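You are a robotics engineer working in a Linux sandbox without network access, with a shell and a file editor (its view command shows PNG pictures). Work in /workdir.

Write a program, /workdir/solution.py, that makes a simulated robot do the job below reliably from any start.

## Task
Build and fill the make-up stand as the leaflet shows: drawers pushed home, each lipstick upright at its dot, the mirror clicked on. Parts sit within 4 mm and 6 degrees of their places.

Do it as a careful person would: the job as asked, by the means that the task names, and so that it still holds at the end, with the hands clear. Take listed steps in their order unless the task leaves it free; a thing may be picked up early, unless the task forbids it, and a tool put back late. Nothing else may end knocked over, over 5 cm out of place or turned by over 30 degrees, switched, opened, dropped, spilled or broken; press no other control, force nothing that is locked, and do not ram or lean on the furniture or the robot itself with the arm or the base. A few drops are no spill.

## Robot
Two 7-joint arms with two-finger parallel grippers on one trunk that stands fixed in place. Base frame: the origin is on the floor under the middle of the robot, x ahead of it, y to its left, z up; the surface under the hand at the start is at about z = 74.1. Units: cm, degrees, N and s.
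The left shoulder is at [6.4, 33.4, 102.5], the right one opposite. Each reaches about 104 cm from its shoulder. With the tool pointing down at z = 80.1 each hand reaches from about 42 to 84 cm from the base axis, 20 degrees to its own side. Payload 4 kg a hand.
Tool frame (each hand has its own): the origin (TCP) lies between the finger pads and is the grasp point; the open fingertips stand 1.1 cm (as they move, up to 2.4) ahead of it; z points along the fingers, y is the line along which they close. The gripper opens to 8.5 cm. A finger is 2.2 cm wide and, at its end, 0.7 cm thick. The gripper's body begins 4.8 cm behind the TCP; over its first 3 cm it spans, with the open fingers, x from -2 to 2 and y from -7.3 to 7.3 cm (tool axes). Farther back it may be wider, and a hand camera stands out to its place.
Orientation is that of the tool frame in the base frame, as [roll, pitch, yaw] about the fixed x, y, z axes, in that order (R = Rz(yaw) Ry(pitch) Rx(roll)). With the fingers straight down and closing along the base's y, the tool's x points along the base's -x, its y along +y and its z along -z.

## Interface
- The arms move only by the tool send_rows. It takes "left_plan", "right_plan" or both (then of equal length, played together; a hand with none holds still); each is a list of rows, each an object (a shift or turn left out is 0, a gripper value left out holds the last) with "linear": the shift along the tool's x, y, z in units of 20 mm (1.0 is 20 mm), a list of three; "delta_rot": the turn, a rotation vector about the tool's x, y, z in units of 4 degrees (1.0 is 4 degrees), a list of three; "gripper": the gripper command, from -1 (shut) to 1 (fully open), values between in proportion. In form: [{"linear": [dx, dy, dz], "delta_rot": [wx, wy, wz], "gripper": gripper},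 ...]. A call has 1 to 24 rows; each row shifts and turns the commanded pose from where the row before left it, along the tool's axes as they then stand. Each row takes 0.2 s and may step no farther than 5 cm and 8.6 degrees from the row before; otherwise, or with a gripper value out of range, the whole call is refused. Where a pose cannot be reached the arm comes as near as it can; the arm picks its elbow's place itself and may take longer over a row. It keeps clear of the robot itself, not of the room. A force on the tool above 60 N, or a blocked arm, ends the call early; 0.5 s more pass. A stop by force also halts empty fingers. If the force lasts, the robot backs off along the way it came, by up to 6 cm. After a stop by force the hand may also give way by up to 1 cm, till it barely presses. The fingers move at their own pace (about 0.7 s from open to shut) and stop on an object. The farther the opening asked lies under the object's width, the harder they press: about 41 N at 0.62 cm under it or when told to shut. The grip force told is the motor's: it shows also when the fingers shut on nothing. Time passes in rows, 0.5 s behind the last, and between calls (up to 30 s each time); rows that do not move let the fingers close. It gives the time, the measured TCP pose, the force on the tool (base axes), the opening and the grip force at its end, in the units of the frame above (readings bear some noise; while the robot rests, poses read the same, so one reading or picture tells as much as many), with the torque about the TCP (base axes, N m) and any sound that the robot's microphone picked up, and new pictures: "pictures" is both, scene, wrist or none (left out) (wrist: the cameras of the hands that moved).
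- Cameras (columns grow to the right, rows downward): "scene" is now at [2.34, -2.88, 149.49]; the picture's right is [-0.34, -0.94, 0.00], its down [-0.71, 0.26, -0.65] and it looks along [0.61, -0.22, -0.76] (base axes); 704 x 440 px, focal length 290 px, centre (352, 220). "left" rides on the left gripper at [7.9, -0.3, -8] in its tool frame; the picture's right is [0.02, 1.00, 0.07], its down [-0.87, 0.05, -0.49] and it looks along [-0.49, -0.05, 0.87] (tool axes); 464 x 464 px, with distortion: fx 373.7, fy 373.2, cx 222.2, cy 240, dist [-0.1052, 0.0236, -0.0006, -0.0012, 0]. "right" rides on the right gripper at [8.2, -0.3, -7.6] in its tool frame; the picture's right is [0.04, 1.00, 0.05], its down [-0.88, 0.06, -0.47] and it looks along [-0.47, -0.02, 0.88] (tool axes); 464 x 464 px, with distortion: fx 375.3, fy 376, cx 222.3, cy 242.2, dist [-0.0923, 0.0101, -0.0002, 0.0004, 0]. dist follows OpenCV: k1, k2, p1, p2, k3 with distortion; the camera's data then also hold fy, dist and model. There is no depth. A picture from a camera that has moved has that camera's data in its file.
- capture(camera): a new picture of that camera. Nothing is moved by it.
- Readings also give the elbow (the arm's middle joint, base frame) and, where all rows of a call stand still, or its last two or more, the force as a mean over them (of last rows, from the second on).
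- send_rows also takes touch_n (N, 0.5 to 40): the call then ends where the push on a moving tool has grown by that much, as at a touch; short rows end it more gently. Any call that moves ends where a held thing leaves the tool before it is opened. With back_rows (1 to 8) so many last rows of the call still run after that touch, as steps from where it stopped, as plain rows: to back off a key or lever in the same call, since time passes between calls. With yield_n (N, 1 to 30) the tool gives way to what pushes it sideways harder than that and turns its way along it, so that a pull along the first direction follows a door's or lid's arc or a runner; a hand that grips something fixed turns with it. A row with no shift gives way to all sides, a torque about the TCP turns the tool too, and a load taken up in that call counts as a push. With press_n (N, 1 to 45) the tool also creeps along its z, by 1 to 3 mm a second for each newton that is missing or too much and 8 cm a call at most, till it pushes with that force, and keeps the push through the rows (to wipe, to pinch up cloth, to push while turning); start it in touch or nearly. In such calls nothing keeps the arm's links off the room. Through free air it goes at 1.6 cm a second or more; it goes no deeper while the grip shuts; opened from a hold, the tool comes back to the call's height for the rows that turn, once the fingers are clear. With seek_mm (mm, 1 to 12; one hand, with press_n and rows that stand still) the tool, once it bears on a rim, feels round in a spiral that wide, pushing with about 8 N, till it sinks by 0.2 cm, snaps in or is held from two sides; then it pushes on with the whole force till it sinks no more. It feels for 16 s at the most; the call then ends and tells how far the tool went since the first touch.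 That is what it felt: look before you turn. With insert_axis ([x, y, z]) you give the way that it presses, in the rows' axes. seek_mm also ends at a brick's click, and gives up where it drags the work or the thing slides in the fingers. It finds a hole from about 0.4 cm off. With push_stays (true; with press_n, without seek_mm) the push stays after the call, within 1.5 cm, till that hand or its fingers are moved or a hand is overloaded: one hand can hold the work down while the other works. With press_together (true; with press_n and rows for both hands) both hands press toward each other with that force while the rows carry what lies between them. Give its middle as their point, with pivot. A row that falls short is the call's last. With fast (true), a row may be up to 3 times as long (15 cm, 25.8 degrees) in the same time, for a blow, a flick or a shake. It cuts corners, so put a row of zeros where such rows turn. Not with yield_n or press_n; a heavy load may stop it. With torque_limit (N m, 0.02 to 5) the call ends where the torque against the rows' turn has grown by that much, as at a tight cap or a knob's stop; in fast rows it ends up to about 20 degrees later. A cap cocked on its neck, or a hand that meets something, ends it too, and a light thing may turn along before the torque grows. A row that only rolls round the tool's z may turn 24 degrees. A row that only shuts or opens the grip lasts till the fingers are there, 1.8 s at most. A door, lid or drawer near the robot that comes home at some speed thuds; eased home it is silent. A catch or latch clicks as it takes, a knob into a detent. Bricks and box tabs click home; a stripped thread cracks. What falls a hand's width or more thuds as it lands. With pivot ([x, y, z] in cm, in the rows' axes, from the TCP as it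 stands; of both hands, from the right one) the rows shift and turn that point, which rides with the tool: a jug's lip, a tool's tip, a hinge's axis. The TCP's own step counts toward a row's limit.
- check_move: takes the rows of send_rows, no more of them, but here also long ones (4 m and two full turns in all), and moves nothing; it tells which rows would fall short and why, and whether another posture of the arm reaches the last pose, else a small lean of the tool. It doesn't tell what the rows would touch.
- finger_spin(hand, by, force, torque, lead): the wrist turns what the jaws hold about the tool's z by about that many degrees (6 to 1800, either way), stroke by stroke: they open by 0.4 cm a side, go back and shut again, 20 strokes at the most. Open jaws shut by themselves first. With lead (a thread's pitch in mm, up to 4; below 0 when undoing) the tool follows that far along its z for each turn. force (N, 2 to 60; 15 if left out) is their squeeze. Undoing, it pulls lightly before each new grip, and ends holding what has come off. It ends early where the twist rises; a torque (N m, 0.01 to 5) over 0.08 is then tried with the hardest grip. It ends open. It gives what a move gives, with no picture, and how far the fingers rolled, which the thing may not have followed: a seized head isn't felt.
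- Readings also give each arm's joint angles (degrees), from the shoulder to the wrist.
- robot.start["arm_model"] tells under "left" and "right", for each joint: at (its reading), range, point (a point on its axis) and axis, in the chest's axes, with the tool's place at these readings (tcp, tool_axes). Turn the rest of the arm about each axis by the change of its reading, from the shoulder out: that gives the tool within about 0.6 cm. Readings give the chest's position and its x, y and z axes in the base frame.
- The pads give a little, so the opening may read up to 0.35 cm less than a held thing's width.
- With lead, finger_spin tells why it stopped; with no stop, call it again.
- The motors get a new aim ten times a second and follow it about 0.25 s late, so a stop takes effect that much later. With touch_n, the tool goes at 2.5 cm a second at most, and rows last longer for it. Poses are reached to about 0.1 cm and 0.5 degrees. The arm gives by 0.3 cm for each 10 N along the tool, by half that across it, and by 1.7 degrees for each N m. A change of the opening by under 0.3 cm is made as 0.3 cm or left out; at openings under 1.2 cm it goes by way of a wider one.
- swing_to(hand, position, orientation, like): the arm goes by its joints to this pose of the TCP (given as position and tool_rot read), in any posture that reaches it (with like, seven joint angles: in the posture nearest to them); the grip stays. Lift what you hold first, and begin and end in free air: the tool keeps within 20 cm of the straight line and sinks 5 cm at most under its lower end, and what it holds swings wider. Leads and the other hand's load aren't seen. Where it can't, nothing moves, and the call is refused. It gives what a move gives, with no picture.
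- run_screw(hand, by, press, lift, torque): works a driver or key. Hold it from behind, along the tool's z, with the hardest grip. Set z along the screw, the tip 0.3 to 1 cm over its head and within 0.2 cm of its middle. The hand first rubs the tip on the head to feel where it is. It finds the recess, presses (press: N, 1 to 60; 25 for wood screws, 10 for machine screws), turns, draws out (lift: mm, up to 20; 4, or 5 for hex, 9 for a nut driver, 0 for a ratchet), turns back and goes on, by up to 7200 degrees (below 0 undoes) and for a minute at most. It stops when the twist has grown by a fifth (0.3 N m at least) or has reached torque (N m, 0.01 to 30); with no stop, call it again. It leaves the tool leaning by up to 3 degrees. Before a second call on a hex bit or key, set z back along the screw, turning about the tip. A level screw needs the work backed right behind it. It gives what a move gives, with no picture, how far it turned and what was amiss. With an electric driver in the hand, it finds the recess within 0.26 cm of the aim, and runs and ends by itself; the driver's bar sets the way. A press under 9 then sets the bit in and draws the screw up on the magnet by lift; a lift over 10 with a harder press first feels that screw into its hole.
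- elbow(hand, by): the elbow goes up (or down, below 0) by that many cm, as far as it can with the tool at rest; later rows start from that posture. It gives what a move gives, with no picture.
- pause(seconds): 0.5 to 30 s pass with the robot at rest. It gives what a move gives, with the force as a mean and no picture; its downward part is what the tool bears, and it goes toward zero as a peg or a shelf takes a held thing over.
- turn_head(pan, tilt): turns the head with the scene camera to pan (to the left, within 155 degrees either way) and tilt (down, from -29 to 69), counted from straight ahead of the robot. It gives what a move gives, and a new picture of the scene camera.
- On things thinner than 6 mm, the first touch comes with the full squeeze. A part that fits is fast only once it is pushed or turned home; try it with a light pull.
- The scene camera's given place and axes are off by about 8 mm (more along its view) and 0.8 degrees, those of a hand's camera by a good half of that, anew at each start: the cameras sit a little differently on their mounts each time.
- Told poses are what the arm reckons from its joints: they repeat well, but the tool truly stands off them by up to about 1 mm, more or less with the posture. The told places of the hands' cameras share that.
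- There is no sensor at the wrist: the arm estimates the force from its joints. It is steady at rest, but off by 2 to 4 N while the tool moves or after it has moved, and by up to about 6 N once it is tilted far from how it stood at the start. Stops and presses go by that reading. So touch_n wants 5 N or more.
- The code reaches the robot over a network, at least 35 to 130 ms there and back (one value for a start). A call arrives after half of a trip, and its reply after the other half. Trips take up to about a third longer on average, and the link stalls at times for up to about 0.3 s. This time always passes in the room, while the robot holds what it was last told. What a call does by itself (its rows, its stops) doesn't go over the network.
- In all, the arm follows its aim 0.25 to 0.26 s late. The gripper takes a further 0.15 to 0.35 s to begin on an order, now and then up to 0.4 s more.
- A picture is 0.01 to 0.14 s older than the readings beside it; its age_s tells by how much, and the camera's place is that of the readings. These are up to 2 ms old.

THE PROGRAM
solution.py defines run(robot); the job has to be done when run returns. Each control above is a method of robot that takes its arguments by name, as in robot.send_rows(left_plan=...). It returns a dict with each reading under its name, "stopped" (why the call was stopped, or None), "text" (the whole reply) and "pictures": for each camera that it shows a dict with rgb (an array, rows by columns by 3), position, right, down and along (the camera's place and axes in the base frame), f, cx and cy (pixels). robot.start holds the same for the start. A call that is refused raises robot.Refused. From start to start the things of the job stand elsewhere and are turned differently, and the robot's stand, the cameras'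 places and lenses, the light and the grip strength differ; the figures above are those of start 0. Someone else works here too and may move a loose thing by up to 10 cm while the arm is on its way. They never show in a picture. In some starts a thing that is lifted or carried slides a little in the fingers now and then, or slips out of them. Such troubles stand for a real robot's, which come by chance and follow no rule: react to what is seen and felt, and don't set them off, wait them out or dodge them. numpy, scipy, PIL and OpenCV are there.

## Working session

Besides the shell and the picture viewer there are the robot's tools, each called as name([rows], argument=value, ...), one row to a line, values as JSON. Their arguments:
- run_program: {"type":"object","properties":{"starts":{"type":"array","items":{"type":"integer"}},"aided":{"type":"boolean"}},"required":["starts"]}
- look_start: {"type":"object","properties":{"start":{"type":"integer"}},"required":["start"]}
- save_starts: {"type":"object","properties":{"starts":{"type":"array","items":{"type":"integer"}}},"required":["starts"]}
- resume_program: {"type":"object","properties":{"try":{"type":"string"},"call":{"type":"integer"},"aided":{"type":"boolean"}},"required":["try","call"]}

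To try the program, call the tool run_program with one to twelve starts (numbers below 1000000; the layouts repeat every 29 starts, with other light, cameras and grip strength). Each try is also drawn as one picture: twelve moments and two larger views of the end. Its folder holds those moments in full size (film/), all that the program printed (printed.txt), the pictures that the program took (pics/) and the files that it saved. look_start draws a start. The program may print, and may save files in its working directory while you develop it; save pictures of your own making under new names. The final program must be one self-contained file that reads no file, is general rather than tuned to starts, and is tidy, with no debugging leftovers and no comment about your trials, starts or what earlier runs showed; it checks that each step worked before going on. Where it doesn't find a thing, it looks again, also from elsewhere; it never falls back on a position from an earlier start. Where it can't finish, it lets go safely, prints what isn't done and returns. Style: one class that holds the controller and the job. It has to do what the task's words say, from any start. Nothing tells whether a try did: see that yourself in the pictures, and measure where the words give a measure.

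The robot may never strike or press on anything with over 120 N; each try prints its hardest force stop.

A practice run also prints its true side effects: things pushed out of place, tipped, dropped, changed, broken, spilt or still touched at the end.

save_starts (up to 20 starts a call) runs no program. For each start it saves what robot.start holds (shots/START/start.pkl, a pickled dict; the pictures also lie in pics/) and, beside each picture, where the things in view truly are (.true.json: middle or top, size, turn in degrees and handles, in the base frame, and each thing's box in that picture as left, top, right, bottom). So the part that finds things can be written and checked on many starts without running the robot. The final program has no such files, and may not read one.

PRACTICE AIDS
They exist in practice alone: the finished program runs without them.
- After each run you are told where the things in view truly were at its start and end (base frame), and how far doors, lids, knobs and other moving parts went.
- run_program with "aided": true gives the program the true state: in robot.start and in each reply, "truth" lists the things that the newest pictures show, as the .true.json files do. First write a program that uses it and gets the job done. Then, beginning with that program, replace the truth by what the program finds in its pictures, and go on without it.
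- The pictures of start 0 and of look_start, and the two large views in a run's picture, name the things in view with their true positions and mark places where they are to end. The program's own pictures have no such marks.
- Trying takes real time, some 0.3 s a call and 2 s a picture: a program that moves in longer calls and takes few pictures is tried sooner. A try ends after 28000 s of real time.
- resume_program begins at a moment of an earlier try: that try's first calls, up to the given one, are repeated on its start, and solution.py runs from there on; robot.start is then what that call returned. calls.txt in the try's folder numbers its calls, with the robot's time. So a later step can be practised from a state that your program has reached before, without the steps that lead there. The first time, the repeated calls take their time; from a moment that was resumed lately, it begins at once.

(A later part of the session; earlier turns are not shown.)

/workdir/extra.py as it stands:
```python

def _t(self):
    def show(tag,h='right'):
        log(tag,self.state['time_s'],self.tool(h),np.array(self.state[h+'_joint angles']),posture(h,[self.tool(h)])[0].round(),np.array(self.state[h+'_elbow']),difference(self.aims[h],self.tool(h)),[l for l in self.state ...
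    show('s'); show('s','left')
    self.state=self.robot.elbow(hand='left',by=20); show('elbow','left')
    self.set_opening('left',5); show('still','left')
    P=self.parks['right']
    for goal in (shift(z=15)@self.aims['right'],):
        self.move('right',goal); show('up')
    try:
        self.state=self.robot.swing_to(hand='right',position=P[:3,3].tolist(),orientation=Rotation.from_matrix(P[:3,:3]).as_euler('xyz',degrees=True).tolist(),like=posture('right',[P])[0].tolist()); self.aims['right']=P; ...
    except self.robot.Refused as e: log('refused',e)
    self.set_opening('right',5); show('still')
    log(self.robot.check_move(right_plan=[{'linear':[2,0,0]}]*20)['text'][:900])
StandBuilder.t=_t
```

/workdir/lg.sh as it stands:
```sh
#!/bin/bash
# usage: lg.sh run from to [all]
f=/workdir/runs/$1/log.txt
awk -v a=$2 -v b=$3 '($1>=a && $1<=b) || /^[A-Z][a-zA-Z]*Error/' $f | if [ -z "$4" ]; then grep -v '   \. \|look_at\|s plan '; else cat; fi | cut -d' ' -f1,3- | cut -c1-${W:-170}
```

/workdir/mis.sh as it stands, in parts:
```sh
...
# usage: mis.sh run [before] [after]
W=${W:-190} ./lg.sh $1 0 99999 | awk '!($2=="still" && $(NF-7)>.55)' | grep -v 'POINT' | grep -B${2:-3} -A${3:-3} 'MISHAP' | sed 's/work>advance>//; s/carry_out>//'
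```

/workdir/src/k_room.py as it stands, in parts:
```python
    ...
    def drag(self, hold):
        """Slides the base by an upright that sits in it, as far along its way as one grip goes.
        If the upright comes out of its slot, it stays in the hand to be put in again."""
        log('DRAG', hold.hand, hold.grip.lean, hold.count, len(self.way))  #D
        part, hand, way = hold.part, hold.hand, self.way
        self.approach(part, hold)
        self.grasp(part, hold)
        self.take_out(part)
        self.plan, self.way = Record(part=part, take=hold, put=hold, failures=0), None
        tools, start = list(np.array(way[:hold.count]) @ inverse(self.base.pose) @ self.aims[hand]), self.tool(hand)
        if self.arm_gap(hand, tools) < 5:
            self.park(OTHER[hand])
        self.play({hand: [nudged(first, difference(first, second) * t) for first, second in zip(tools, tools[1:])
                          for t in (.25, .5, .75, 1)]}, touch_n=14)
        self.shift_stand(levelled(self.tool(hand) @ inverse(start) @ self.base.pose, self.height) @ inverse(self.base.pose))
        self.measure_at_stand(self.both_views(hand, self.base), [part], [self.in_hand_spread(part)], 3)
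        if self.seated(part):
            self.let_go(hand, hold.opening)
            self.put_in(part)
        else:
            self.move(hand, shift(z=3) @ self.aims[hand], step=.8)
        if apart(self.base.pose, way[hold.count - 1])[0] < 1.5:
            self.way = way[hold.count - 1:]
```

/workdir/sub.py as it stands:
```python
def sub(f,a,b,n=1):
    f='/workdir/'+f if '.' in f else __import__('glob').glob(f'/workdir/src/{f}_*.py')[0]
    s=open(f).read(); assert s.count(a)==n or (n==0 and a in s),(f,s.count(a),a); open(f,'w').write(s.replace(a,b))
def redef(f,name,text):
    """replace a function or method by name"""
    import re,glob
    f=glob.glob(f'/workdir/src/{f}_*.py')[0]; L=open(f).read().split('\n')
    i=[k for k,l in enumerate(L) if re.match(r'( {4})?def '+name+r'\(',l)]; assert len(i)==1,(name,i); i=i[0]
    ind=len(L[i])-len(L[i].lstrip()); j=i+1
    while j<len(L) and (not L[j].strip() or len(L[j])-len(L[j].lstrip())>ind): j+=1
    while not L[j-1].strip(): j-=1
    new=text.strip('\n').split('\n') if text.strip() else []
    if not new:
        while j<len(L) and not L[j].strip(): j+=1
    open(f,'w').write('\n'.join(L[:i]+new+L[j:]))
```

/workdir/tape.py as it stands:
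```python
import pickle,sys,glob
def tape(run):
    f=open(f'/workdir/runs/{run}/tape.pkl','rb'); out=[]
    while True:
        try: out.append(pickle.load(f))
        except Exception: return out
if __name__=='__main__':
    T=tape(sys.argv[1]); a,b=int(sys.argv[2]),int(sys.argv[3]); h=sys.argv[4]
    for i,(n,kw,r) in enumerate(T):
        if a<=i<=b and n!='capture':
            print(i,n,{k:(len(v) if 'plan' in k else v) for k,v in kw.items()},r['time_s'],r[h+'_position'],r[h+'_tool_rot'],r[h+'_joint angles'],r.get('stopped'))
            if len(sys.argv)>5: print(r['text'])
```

```bash
cd /workdir && ./lg.sh 031_start18 73 113 all | grep 'stand\|touch_n.: 14' | cut -c1-200; python tape.py 031_start18 80 83 left | cut -c1-200;  python tape.py 031_start18 95 96 left | cut -c1-200; python - <<'E'
from tape import tape
T=tape('031_start18')
for i in list(range(79,84))+list(range(94,97))+list(range(106,110)): print(i,T[i][2].get('left_wrist_force'),T[i][2].get('left_torque'))
E
```

```text
73 stand 864 stay 682.91 best 101.62 47.12 [71.48 5.47 74.01 0 0 116.9] [62.48 -0.53 74.01 0 0 -168.1]
82    . l 60 [63.35 13.7 78.73] err [11.96 16.68 0.07] 65.42 F [-2.3 -1.3 1.3] open 0.75 {'touch_n': 14} stopped in row 9 (left hand): touch; the commanded pose now lies 
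88 stand 865 stay 543.31 best 98.97 58.57 [70.26 4.66 74.01 0 0 126.4] [64.26 -1.34 74.01 0 0 -173.6]
96    . l 48 [58.45 8.32 78.38] err [5.47 11.08 -0.04] 38.01 F [-2.1 -1.1 -0.8] open 0.75 {'touch_n': 14} stopped in row 19 (left hand): touch; the commanded pose now lie
100 stand 872 stay 254.59 best 85.40 45.00 [68.31 2.56 74.01 0 0 148.8] [62.31 8.56 74.01 0 0 -151.2]
109    . l 48 [52.29 3.11 78.6] err [-0.05 0.07 -0.05] 0.71 F [-0.6 -1.6 -0.4] open 0.82 {'touch_n': 14} 
80 send_rows {'left_plan': 2} 153.3 [66.1, 15.54, 78.75] [-179.9, -0.5, 27.0] [9.9, 58.0, -14.4, 62.8, 14.4, 60.6, -51.8] None
81 send_rows {'right_plan': 18} 157.9 [66.1, 15.53, 78.75] [-179.9, -0.5, 27.0] [9.9, 58.0, -14.4, 62.8, 14.4, 60.6, -51.8] None
82 send_rows {'left_plan': 24, 'touch_n': 14} 160.6 [63.35, 13.7, 78.73] [-179.7, -0.5, 36.7] [13.2, 55.3, -11.6, 68.5, 12.0, 57.3, -63.2] stopped in row 9 (left hand): the force on the tool changed b
95 send_rows {'left_plan': 2} 188.1 [63.34, 13.69, 78.4] [180.0, -2.3, 37.2] [14.7, 54.6, -9.7, 70.5, 12.0, 54.7, -64.3] None
96 send_rows {'left_plan': 24, 'touch_n': 14} 192.8 [58.45, 8.32, 78.38] [179.9, -2.3, 59.2] [24.0, 51.8, -4.4, 76.1, 7.3, 52.1, -90.4] stopped in row 19 (left hand): the force on the tool changed by 
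79 [-0.3, -0.8, 1.0] [0.1, -0.23, -0.13]
80 [-0.7, -0.8, 1.0] [0.1, -0.31, -0.14]
81 [-0.8, -3.0, 0.6] [0.3, -0.14, -0.09]
82 [-2.3, -1.3, 1.3] [0.35, -0.13, -0.12]
83 None None
94 [-1.1, -2.9, -0.8] [0.45, -0.38, 0.01]
95 [-1.3, -2.2, -1.1] [0.41, -0.36, -0.01]
96 [-2.1, -1.1, -0.8] [-0.15, -0.28, -0.18]
106 [-1.9, -0.4, -0.8] [0.07, -0.38, 0.05]
107 [-1.7, -0.4, -0.7] [0.07, -0.37, 0.05]
108 [-0.2, -1.8, -0.9] [0.31, -0.09, -0.26]
109 [-0.6, -1.6, -0.4] [0.08, -0.25, -0.38]
```

```bash
cd /workdir && python - <<'E'
from sub import *
sub('k',"touch_n=14)","touch_n=20)")
E
python build.py
```

```text
2220 lines
```

run_program(starts=[5,6,7,10,11,12,15,16])

```text
start 5: the program ran to its end; ended at 1279 s after 801 calls; force stops 0; side effects: none; picture: runs/032_start5/film.png
truly, at the start (base frame, cm): make-up stand base middle [64.5, 7.7, 74.6], turned -163.0 degrees; upright panel middle [59.2, 48.0, 77.9], turned 64.0 degrees; upright panel middle [58.4, 44.0, 77.9], turned 64.0 degrees; upright panel middle [56.7, 40.6, 77.9], turned 64.0 degrees; white back panel middle [61.8, 51.0, 77.5], turned -26.0 degrees; pink drawer middle [50.2, 23.8, 76.6], turned -41.0 degrees; pink drawer middle [70.0, 32.8, 76.6], turned -52.0 degrees; top deck middle [93.9, -7.4, 75.7], turned -88.0 degrees; ruby lipstick middle [80.3, -30.5, 77.4], turned -38.0 degrees; rose lipstick middle [64.8, -2.4, 77.4], turned 43.0 degrees; coral lipstick middle [77.9, -24.2, 77.4], turned 69.0 degrees; plum lipstick middle [68.8, -12.1, 77.4], turned 77.0 degrees; cocoa lipstick middle [59.5, -11.4, 77.4], turned 161.0 degrees; onyx lipstick middle [66.7, -22.1, 77.4], turned 56.0 degrees; black powder brush middle [55.0, -19.7, 80.8], turned 14.0 degrees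; teal shadow brush middle [61.7, -37.9, 80.0], turned -161.0 degrees
truly, at the end (base frame, cm): make-up stand base middle [58.8, 7.3, 74.6], turned -135.0 degrees; upright panel middle [66.9, 15.3, 78.1], turned 45.0 degrees; upright panel middle [58.9, 7.3, 78.1], turned 45.0 degrees; upright panel middle [50.7, -0.7, 78.1], turned 45.0 degrees; white back panel middle [63.2, 2.8, 77.6], turned -135.0 degrees; pink drawer middle [62.3, 11.8, 78.0], turned -135.0 degrees; pink drawer middle [54.2, 3.8, 78.0], turned -135.0 degrees; top deck middle [59.1, 7.1, 82.7], turned -135.0 degrees; ruby lipstick middle [65.2, 13.4, 85.6], turned 6.0 degrees; rose lipstick middle [62.6, 10.9, 85.6], turned -33.0 degrees; coral lipstick middle [60.2, 8.5, 85.6], turned 84.0 degrees; plum lipstick middle [57.7, 6.0, 85.6], turned 92.0 degrees; cocoa lipstick middle [55.2, 3.6, 85.6], turned 130.0 degrees; onyx lipstick middle [52.8, 1.1, 85.6], turned 85.0 degrees; black powder brush middle [55.5, -3.0, 88.3], turned 149.0 degrees; teal shadow brush middle [58.5, -0.1, 87.5], turned -71.0 degrees
Mishap: stopped in row 5 (right hand): the arm was blocked.
Mishap: stopped in row 5 (right hand): the arm was blocked.
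Mishap: the mirror does not click.
Mishap: the mirror does not click.
Mishap: the mirror does not click.
The stand is built and filled.
calls 801 real 1413

start 6: the program ran to its end; ended at 412 s after 256 calls; force stops 0; side effects: none; picture: runs/032_start6/film.png
truly, at the start (base frame, cm): make-up stand base middle [70.1, 14.7, 74.7], turned 104.0 degrees; upright panel middle [57.5, 60.6, 78.1], turned 100.0 degrees; upright panel middle [58.1, 56.7, 78.1], turned 100.0 degrees; upright panel middle [58.8, 52.8, 78.1], turned -80.0 degrees; white back panel middle [55.3, 65.7, 77.7], turned -172.0 degrees; pink drawer middle [48.6, 30.5, 76.7], turned -77.0 degrees; pink drawer middle [66.5, 38.1, 76.7], turned -56.0 degrees; top deck middle [88.4, -17.0, 75.8], turned 153.0 degrees; ruby lipstick middle [65.0, -27.3, 77.6], turned 71.0 degrees; rose lipstick middle [63.6, -17.6, 77.6], turned 42.0 degrees; coral lipstick middle [75.0, -1.9, 77.6], turned -17.0 degrees; plum lipstick middle [69.2, -4.6, 77.6], turned -105.0 degrees; cocoa lipstick middle [60.3, -0.4, 77.6], turned 167.0 degrees; onyx lipstick middle [65.0, -9.6, 77.6], turned -68.0 degrees; black powder brush middle [54.1, -3.5, 81.1], turned -117.0 degrees; teal shadow brush middle [55.3, -7.8, 80.3], turned -36.0 degrees
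truly, at the end (base frame, cm): make-up stand base middle [61.2, 11.6, 74.7], turned 179.0 degrees; upright panel middle [49.5, 11.7, 78.3], turned 180.0 degrees; upright panel middle [61.3, 11.5, 78.3], turned -1.0 degrees; upright panel middle [73.0, 11.3, 78.3], turned 179.0 degrees; white back panel middle [54.6, 69.6, 74.3], turned -171.0 degrees; pink drawer middle [48.6, 30.5, 76.7], turned -77.0 degrees; pink drawer middle [66.5, 38.1, 76.7], turned -56.0 degrees; top deck middle [88.4, -17.0, 75.8], turned 153.0 degrees; ruby lipstick middle [65.0, -27.3, 77.6], turned 71.0 degrees; rose lipstick middle [63.6, -17.6, 77.6], turned 42.0 degrees; coral lipstick middle [75.0, -1.9, 77.6], turned -17.0 degrees; plum lipstick middle [69.2, -4.6, 77.6], turned -105.0 degrees; cocoa lipstick middle [60.3, -0.4, 77.6], turned 167.0 degrees; onyx lipstick middle [65.0, -9.6, 77.6], turned -68.0 degrees; black powder brush middle [54.1, -3.5, 81.1], turned -117.0 degrees; teal shadow brush middle [55.3, -7.8, 80.3], turned -36.0 degrees
Mishap: the back panel is not where it was.
Mishap: no hand can bring the back panel to its place.
Mishap: no hand can bring the back panel to its place.
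Mishap: no hand can bring the back panel to its place.
Not done: back panel, 15 more.
calls 256 real 480

start 7: the program ran to its end; ended at 1083 s after 665 calls; force stops 0; side effects: none; picture: runs/032_start7/film.png
truly, at the start (base frame, cm): make-up stand base middle [70.4, 16.1, 74.9], turned 101.0 degrees; upright panel middle [50.9, 52.9, 78.2], turned 118.0 degrees; upright panel middle [52.7, 49.5, 78.2], turned 118.0 degrees; upright panel middle [54.6, 46.1, 78.2], turned 118.0 degrees; white back panel middle [47.1, 57.9, 77.4], turned -157.0 degrees; pink drawer middle [50.5, 22.3, 76.9], turned 18.0 degrees; pink drawer middle [63.6, 35.5, 76.9], turned -74.0 degrees; top deck middle [77.4, -12.9, 76.1], turned 121.0 degrees; ruby lipstick middle [54.8, -13.7, 77.8], turned -156.0 degrees; rose lipstick middle [58.6, 0.7, 77.8], turned -40.0 degrees; coral lipstick middle [59.4, -4.6, 77.8], turned -16.0 degrees; plum lipstick middle [63.4, -16.4, 77.8], turned 56.0 degrees; cocoa lipstick middle [58.7, -22.4, 77.8], turned -151.0 degrees; onyx lipstick middle [56.0, -7.0, 77.8], turned 70.0 degrees; black powder brush middle [47.1, -3.3, 81.1], turned 165.0 degrees; teal shadow brush middle [52.3, -21.9, 80.4], turned -164.0 degrees
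truly, at the end (base frame, cm): make-up stand base middle [55.3, 10.3, 74.9], turned 115.0 degrees; upright panel middle [50.4, 20.6, 78.4], turned 115.0 degrees; white back panel middle [49.5, 7.6, 78.0], turned 115.0 degrees; pink drawer middle [53.5, 15.8, 78.3], turned 115.0 degrees; pink drawer middle [58.3, 5.5, 78.3], turned 115.0 degrees; top deck middle [54.9, 10.1, 83.0], turned 115.0 degrees; ruby lipstick middle [58.9, 2.4, 86.0], turned 124.0 degrees; rose lipstick middle [57.4, 5.5, 86.0], turned -45.0 degrees; coral lipstick middle [56.0, 8.7, 86.0], turned 9.0 degrees; plum lipstick middle [54.5, 11.9, 86.0], turned 81.0 degrees; cocoa lipstick middle [53.0, 15.0, 86.0], turned -157.0 degrees; onyx lipstick middle [51.5, 18.1, 86.0], turned 110.0 degrees; black powder brush middle [46.7, 16.9, 88.6], turned -169.0 degrees; teal shadow brush middle [53.0, 3.3, 87.8], turned -154.0 degrees; teal shadow brush middle [48.5, 13.1, 87.8], turned -75.0 degrees; black powder brush middle [54.8, -0.6, 88.6], turned -126.0 degrees
The stand is built and filled.
calls 665 real 1142

start 10: the program ran to its end; ended at 970 s after 606 calls; force stops 0; side effects: mu block tipped; picture: runs/032_start10/film.png
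truly, at the start (base frame, cm): make-up stand base middle [56.7, -22.3, 75.5], turned -174.0 degrees; upright panel middle [69.8, 20.1, 78.8], turned 79.0 degrees; upright panel middle [69.9, 15.9, 78.8], turned 77.0 degrees; upright panel middle [68.4, 10.7, 78.8], turned 79.0 degrees; white back panel middle [70.7, 23.9, 78.0], turned 169.0 degrees; pink drawer middle [50.5, -0.4, 77.5], turned -47.0 degrees; pink drawer middle [68.9, -4.3, 77.5], turned -85.0 degrees; top deck middle [77.1, -53.7, 76.6], turned 96.0 degrees; ruby lipstick middle [58.5, -54.7, 78.3], turned -99.0 degrees; rose lipstick middle [61.1, -37.3, 78.3], turned 75.0 degrees; coral lipstick middle [71.7, -34.2, 78.3], turned 169.0 degrees; plum lipstick middle [39.2, -67.9, 78.3], turned -66.0 degrees; cocoa lipstick middle [45.9, -63.7, 78.3], turned -172.0 degrees; onyx lipstick middle [59.5, -45.2, 78.3], turned -160.0 degrees; black powder brush middle [47.7, -36.5, 81.7], turned 42.0 degrees; teal shadow brush middle [42.4, -48.3, 80.9], turned -76.0 degrees
truly, at the end (base frame, cm): make-up stand base middle [56.7, -22.3, 75.5], turned -174.0 degrees; upright panel middle [68.0, -21.0, 79.0], turned 6.0 degrees; upright panel middle [56.8, -22.3, 79.0], turned 6.0 degrees; upright panel middle [45.5, -23.6, 79.0], turned 6.0 degrees; pink drawer middle [51.1, -22.2, 78.8], turned -174.0 degrees; pink drawer middle [62.4, -20.9, 78.8], turned -174.0 degrees; top deck middle [56.8, -22.7, 83.6], turned -174.0 degrees; ruby lipstick middle [65.4, -21.4, 86.5], turned -62.0 degrees; rose lipstick middle [61.9, -21.8, 86.5], turned 85.0 degrees; coral lipstick middle [58.5, -22.2, 86.5], turned 175.0 degrees; plum lipstick middle [55.0, -22.6, 86.5], turned -27.0 degrees; cocoa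 lipstick middle [51.6, -23.0, 86.5], turned -117.0 degrees; onyx lipstick middle [48.2, -23.3, 86.5], turned -140.0 degrees; black powder brush middle [66.8, -26.2, 89.1], turned 3.0 degrees; teal shadow brush middle [52.0, -27.8, 88.3], turned -13.0 degrees; teal shadow brush middle [62.6, -26.7, 88.3], turned -136.0 degrees
Mishap: the stand is not where it was.
The stand is built and filled.
calls 606 real 1034

start 11: the program ran to its end; ended at 1266 s after 767 calls; force stops 0; side effects: none; picture: runs/032_start11/film.png
truly, at the start (base frame, cm): make-up stand base middle [69.9, 13.7, 75.5], turned 115.0 degrees; upright panel middle [56.8, 53.6, 78.7], turned 66.0 degrees; upright panel middle [54.0, 50.7, 78.7], turned 64.0 degrees; upright panel middle [53.6, 48.2, 78.7], turned 66.0 degrees; white back panel middle [58.3, 58.6, 78.3], turned 156.0 degrees; pink drawer middle [47.9, 20.8, 77.4], turned 176.0 degrees; pink drawer middle [69.3, 36.5, 77.4], turned -58.0 degrees; top deck middle [83.1, -26.5, 76.6], turned 61.0 degrees; ruby lipstick middle [62.3, -35.2, 78.2], turned -91.0 degrees; rose lipstick middle [58.9, -22.4, 78.2], turned -180.0 degrees; coral lipstick middle [58.7, -13.1, 78.2], turned 8.0 degrees; plum lipstick middle [63.5, -24.4, 78.2], turned -144.0 degrees; cocoa lipstick middle [68.4, -6.6, 78.2], turned -48.0 degrees; onyx lipstick middle [55.0, 3.0, 78.2], turned 162.0 degrees; black powder brush middle [53.5, -15.5, 81.6], turned 61.0 degrees; teal shadow brush middle [53.3, -19.8, 80.8], turned -149.0 degrees
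truly, at the end (base frame, cm): make-up stand base middle [50.4, 2.8, 75.5], turned 139.0 degrees; upright panel middle [41.8, 10.0, 78.9], turned 139.0 degrees; upright panel middle [50.3, 2.7, 78.9], turned -41.0 degrees; upright panel middle [58.8, -4.7, 78.9], turned -41.0 degrees; white back panel middle [46.2, -1.9, 78.4], turned 139.0 degrees; pink drawer middle [46.7, 6.9, 78.8], turned 139.0 degrees; pink drawer middle [55.1, -0.4, 78.8], turned 139.0 degrees; top deck middle [50.1, 2.3, 83.4], turned 139.0 degrees; ruby lipstick middle [56.7, -3.1, 86.3], turned -57.0 degrees; rose lipstick middle [54.0, -0.8, 86.3], turned 154.0 degrees; coral lipstick middle [51.5, 1.4, 86.3], turned 162.0 degrees; plum lipstick middle [49.0, 3.7, 86.3], turned -140.0 degrees; cocoa lipstick middle [46.4, 5.9, 86.3], turned 1.0 degrees; onyx lipstick middle [43.9, 8.2, 86.3], turned 166.0 degrees; black powder brush middle [54.1, -7.3, 88.9], turned 50.0 degrees; teal shadow brush middle [43.0, 2.4, 88.1], turned -144.0 degrees
Mishap: the stand is not where it was.
The stand is built and filled.
calls 767 real 1317

start 12: the program ran to its end; ended at 1196 s after 697 calls; force stops 0; side effects: none; picture: runs/032_start12/film.png
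truly, at the start (base frame, cm): make-up stand base middle [74.8, -17.2, 74.8], turned -41.0 degrees; upright panel middle [72.8, 25.4, 78.1], turned 90.0 degrees; upright panel middle [72.8, 21.5, 78.1], turned 90.0 degrees; upright panel middle [72.8, 17.6, 78.1], turned 90.0 degrees; white back panel middle [72.9, 29.4, 77.7], turned 180.0 degrees; pink drawer middle [62.4, 5.2, 76.8], turned 68.0 degrees; pink drawer middle [82.2, 0.1, 76.8], turned -102.0 degrees; top deck middle [85.7, -44.5, 75.9], turned -179.0 degrees; ruby lipstick middle [62.0, -39.6, 77.6], turned 7.0 degrees; rose lipstick middle [54.3, -25.8, 77.6], turned -60.0 degrees; coral lipstick middle [59.2, -45.9, 77.6], turned 130.0 degrees; plum lipstick middle [79.0, -65.1, 77.6], turned 111.0 degrees; cocoa lipstick middle [66.1, -53.9, 77.6], turned -11.0 degrees; onyx lipstick middle [73.9, -59.9, 77.6], turned -135.0 degrees; black powder brush middle [55.1, -36.7, 81.1], turned -37.0 degrees; teal shadow brush middle [54.3, -41.1, 80.3], turned 163.0 degrees
truly, at the end (base frame, cm): make-up stand base middle [60.1, -5.2, 74.8], turned -85.0 degrees; upright panel middle [61.3, -16.6, 78.3], turned 95.0 degrees; upright panel middle [59.1, 6.4, 78.3], turned 95.0 degrees; upright panel middle [60.2, -5.1, 78.3], turned 95.0 degrees; white back panel middle [66.5, -4.5, 77.8], turned 95.0 degrees; pink drawer middle [58.8, 0.7, 78.2], turned -85.0 degrees; pink drawer middle [59.9, -10.9, 78.2], turned -85.0 degrees; top deck middle [60.6, -5.0, 83.0], turned -85.0 degrees; ruby lipstick middle [59.5, 3.7, 86.0], turned -34.0 degrees; rose lipstick middle [59.8, 0.2, 86.0], turned -38.0 degrees; coral lipstick middle [60.2, -3.3, 86.0], turned -150.0 degrees; plum lipstick middle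 [60.5, -6.8, 86.0], turned -137.0 degrees; cocoa lipstick middle [60.8, -10.3, 86.0], turned 40.0 degrees; onyx lipstick middle [61.2, -13.8, 86.0], turned -41.0 degrees; black powder brush middle [64.4, 5.2, 88.6], turned -32.0 degrees; teal shadow brush middle [65.9, -10.1, 87.8], turned -147.0 degrees
Mishap: the mirror does not click.
The stand is built and filled.
calls 695 real 1282

start 15: the program ran to its end; ended at 1657 s after 965 calls; force stops 0; side effects: none; picture: runs/032_start15/film.png
truly, at the start (base frame, cm): make-up stand base middle [64.8, -19.9, 74.3], turned -21.0 degrees; upright panel middle [78.5, 17.1, 77.5], turned 31.0 degrees; upright panel middle [75.3, 15.1, 77.5], turned 31.0 degrees; upright panel middle [72.1, 13.2, 77.5], turned 31.0 degrees; white back panel middle [81.5, 16.7, 77.1], turned 120.0 degrees; pink drawer middle [56.2, -0.9, 76.3], turned -115.0 degrees; pink drawer middle [83.1, -3.1, 76.3], turned -134.0 degrees; top deck middle [72.5, -59.1, 75.4], turned -85.0 degrees; ruby lipstick middle [53.3, -34.2, 77.0], turned 24.0 degrees; rose lipstick middle [52.8, -53.2, 77.0], turned 93.0 degrees; coral lipstick middle [60.6, -55.4, 77.0], turned 49.0 degrees; plum lipstick middle [51.3, -56.3, 77.0], turned -59.0 degrees; cocoa lipstick middle [49.0, -39.3, 77.0], turned -14.0 degrees; onyx lipstick middle [67.4, -40.2, 77.0], turned -20.0 degrees; black powder brush middle [41.1, -40.7, 80.3], turned -59.0 degrees; teal shadow brush middle [37.7, -58.9, 79.6], turned -154.0 degrees
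truly, at the end (base frame, cm): make-up stand base middle [59.0, -15.5, 74.3], turned -112.0 degrees; upright panel middle [55.0, -25.7, 77.7], turned 68.0 degrees; upright panel middle [59.1, -15.5, 77.7], turned 68.0 degrees; upright panel middle [63.2, -5.3, 77.7], turned -112.0 degrees; pink drawer middle [60.5, -10.0, 77.6], turned -112.0 degrees; pink drawer middle [56.4, -20.2, 77.6], turned -112.0 degrees; top deck middle [59.4, -15.6, 82.1], turned -112.0 degrees; ruby lipstick middle [62.3, -7.7, 84.9], turned 81.0 degrees; rose lipstick middle [61.0, -10.8, 84.9], turned 102.0 degrees; coral lipstick middle [59.8, -13.9, 84.9], turned 81.0 degrees; plum lipstick middle [58.5, -17.1, 84.9], turned -11.0 degrees; cocoa lipstick middle [57.3, -20.2, 84.9], turned -22.0 degrees; onyx lipstick middle [56.1, -23.3, 84.9], turned 46.0 degrees; black powder brush middle [67.0, -8.6, 87.4], turned -37.0 degrees; teal shadow brush middle [61.6, -22.1, 86.7], turned -163.0 degrees; teal shadow brush middle [65.5, -12.4, 86.7], turned -88.0 degrees
Mishap: the fingers did not close on the drawer.
Mishap: the stand is not where it was.
Mishap: the drawer does not go in.
Mishap: the right arm did not arrive.
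Mishap: the deck is nowhere to be seen.
Mishap: the deck is nowhere to be seen.
Mishap: the deck is nowhere to be seen.
Not done: post, 1 more.
calls 965 real 1943

start 16: the program ran to its end; ended at 1148 s after 701 calls; force stops 0; side effects: none; picture: runs/032_start16/film.png
truly, at the start (base frame, cm): make-up stand base middle [61.3, -10.0, 74.3], turned 24.0 degrees; upright panel middle [56.5, 31.0, 77.6], turned 73.0 degrees; upright panel middle [55.3, 27.4, 77.6], turned 73.0 degrees; upright panel middle [54.2, 23.7, 77.6], turned 73.0 degrees; white back panel middle [57.6, 34.7, 77.2], turned 163.0 degrees; pink drawer middle [45.7, 12.0, 76.3], turned -92.0 degrees; pink drawer middle [66.2, 11.8, 76.3], turned -102.0 degrees; top deck middle [79.6, -43.3, 75.4], turned -168.0 degrees; ruby lipstick middle [63.7, -44.3, 77.1], turned -81.0 degrees; rose lipstick middle [41.8, -21.7, 77.1], turned 178.0 degrees; coral lipstick middle [43.7, -63.6, 77.1], turned 72.0 degrees; plum lipstick middle [49.0, -41.3, 77.1], turned 110.0 degrees; cocoa lipstick middle [58.4, -23.9, 77.1], turned -116.0 degrees; onyx lipstick middle [57.6, -33.7, 77.1], turned 171.0 degrees; black powder brush middle [41.8, -29.0, 80.5], turned -134.0 degrees; teal shadow brush middle [41.6, -33.4, 79.7], turned -7.0 degrees
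truly, at the end (base frame, cm): make-up stand base middle [52.5, -7.2, 74.3], turned 23.0 degrees; upright panel middle [42.0, -11.5, 77.8], turned 23.0 degrees; upright panel middle [52.5, -7.1, 77.8], turned 22.0 degrees; upright panel middle [62.9, -2.8, 77.8], turned 22.0 degrees; white back panel middle [50.1, -1.4, 77.3], turned 23.0 degrees; top deck middle [52.3, -6.8, 82.3], turned 22.0 degrees; ruby lipstick middle [44.5, -10.3, 85.3], turned -42.0 degrees; rose lipstick middle [47.6, -9.0, 85.3], turned -175.0 degrees; coral lipstick middle [50.9, -7.7, 85.3], turned 124.0 degrees; plum lipstick middle [54.0, -6.4, 85.3], turned 149.0 degrees; cocoa lipstick middle [57.3, -5.1, 85.3], turned -124.0 degrees; onyx lipstick middle [60.5, -3.7, 85.3], turned -151.0 degrees; black powder brush middle [41.7, -6.2, 87.9], turned -52.0 degrees; teal shadow brush middle [45.6, -4.6, 87.1], turned -15.0 degrees; teal shadow brush middle [55.6, -0.5, 87.1], turned -180.0 degrees; black powder brush middle [59.5, 1.1, 87.9], turned -32.0 degrees
Mishap: the left arm cannot get there.
Mishap: the left arm cannot get there.
The stand is built and filled.
calls 701 real 1166
```

```bash
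cd /workdir; for k in 11 15 16; do cp runs/032_start$k/world.pkl w/$k.pkl; done; for k in 5 6 10 11 12 15 16; do echo "== $k"; grep MISHAP runs/032_start$k/log.txt | cut -d' ' -f1,4- | sed 's/work>advance>//; s/carry_out>//'; done
```

```text
== 5
170 stopped in row 5 (right hand): the arm was blocked fetch>move>play
171 stopped in row 5 (right hand): the arm was blocked take_stock>park>play
621 the mirror does not click click_on
666 the mirror does not click click_on
713 the mirror does not click click_on
== 6
143 the back panel is not where it was approach
188 no hand can bring the back panel to its place plan_step
220 no hand can bring the back panel to its place plan_step
253 no hand can bring the back panel to its place plan_step
== 10
527 the stand is not where it was insert>sight>measure_at_stand
== 11
340 the stand is not where it was push_home>look_over>measure_at_stand
== 12
633 the mirror does not click click_on
== 15
77 the fingers did not close on the drawer fetch>grasp
248 the stand is not where it was look_over>measure_at_stand
382 the drawer does not go in slide_in
716 the right arm did not arrive insert>travel
794 the deck is nowhere to be seen take_stock>inspect_stand>find
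872 the deck is nowhere to be seen take_stock>inspect_stand>find
948 the deck is nowhere to be seen take_stock>inspect_stand>find
== 16
511 the left arm cannot get there approach>travel
568 the left arm cannot get there approach>travel
```

```bash
cd /workdir && wc -l src/*.py && ls runs | tail -12 && cat mis.sh lg.sh
```

```text
   177 src/a_geo.py
   153 src/b_shape.py
   171 src/c_parts.py
   217 src/d_edge.py
   157 src/e_find.py
   199 src/f_move.py
   218 src/g_see.py
    69 src/h_hold.py
   121 src/i_plan.py
   203 src/j_put.py
   155 src/k_room.py
   289 src/m_job.py
    28 src/t_mot.py
    76 src/z_log.py
  2233 total
030_start6
030_start7
030_start8
031_start18
032_start10
032_start11
032_start12
032_start15
032_start16
032_start5
032_start6
032_start7
#!/bin/bash
# usage: mis.sh run [before] [after]
W=${W:-190} ./lg.sh $1 0 99999 | awk '!($2=="still" && $(NF-7)>.55)' | grep -v 'POINT' | grep -B${2:-3} -A${3:-3} 'MISHAP' | sed 's/work>advance>//; s/carry_out>//'
#!/bin/bash
# usage: lg.sh run from to [all]
f=/workdir/runs/$1/log.txt
awk -v a=$2 -v b=$3 '($1>=a && $1<=b) || /^[A-Z][a-zA-Z]*Error/' $f | if [ -z "$4" ]; then grep -v '   \. \|look_at\|s plan '; else cat; fi | cut -d' ' -f1,3- | cut -c1-${W:-170}
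```

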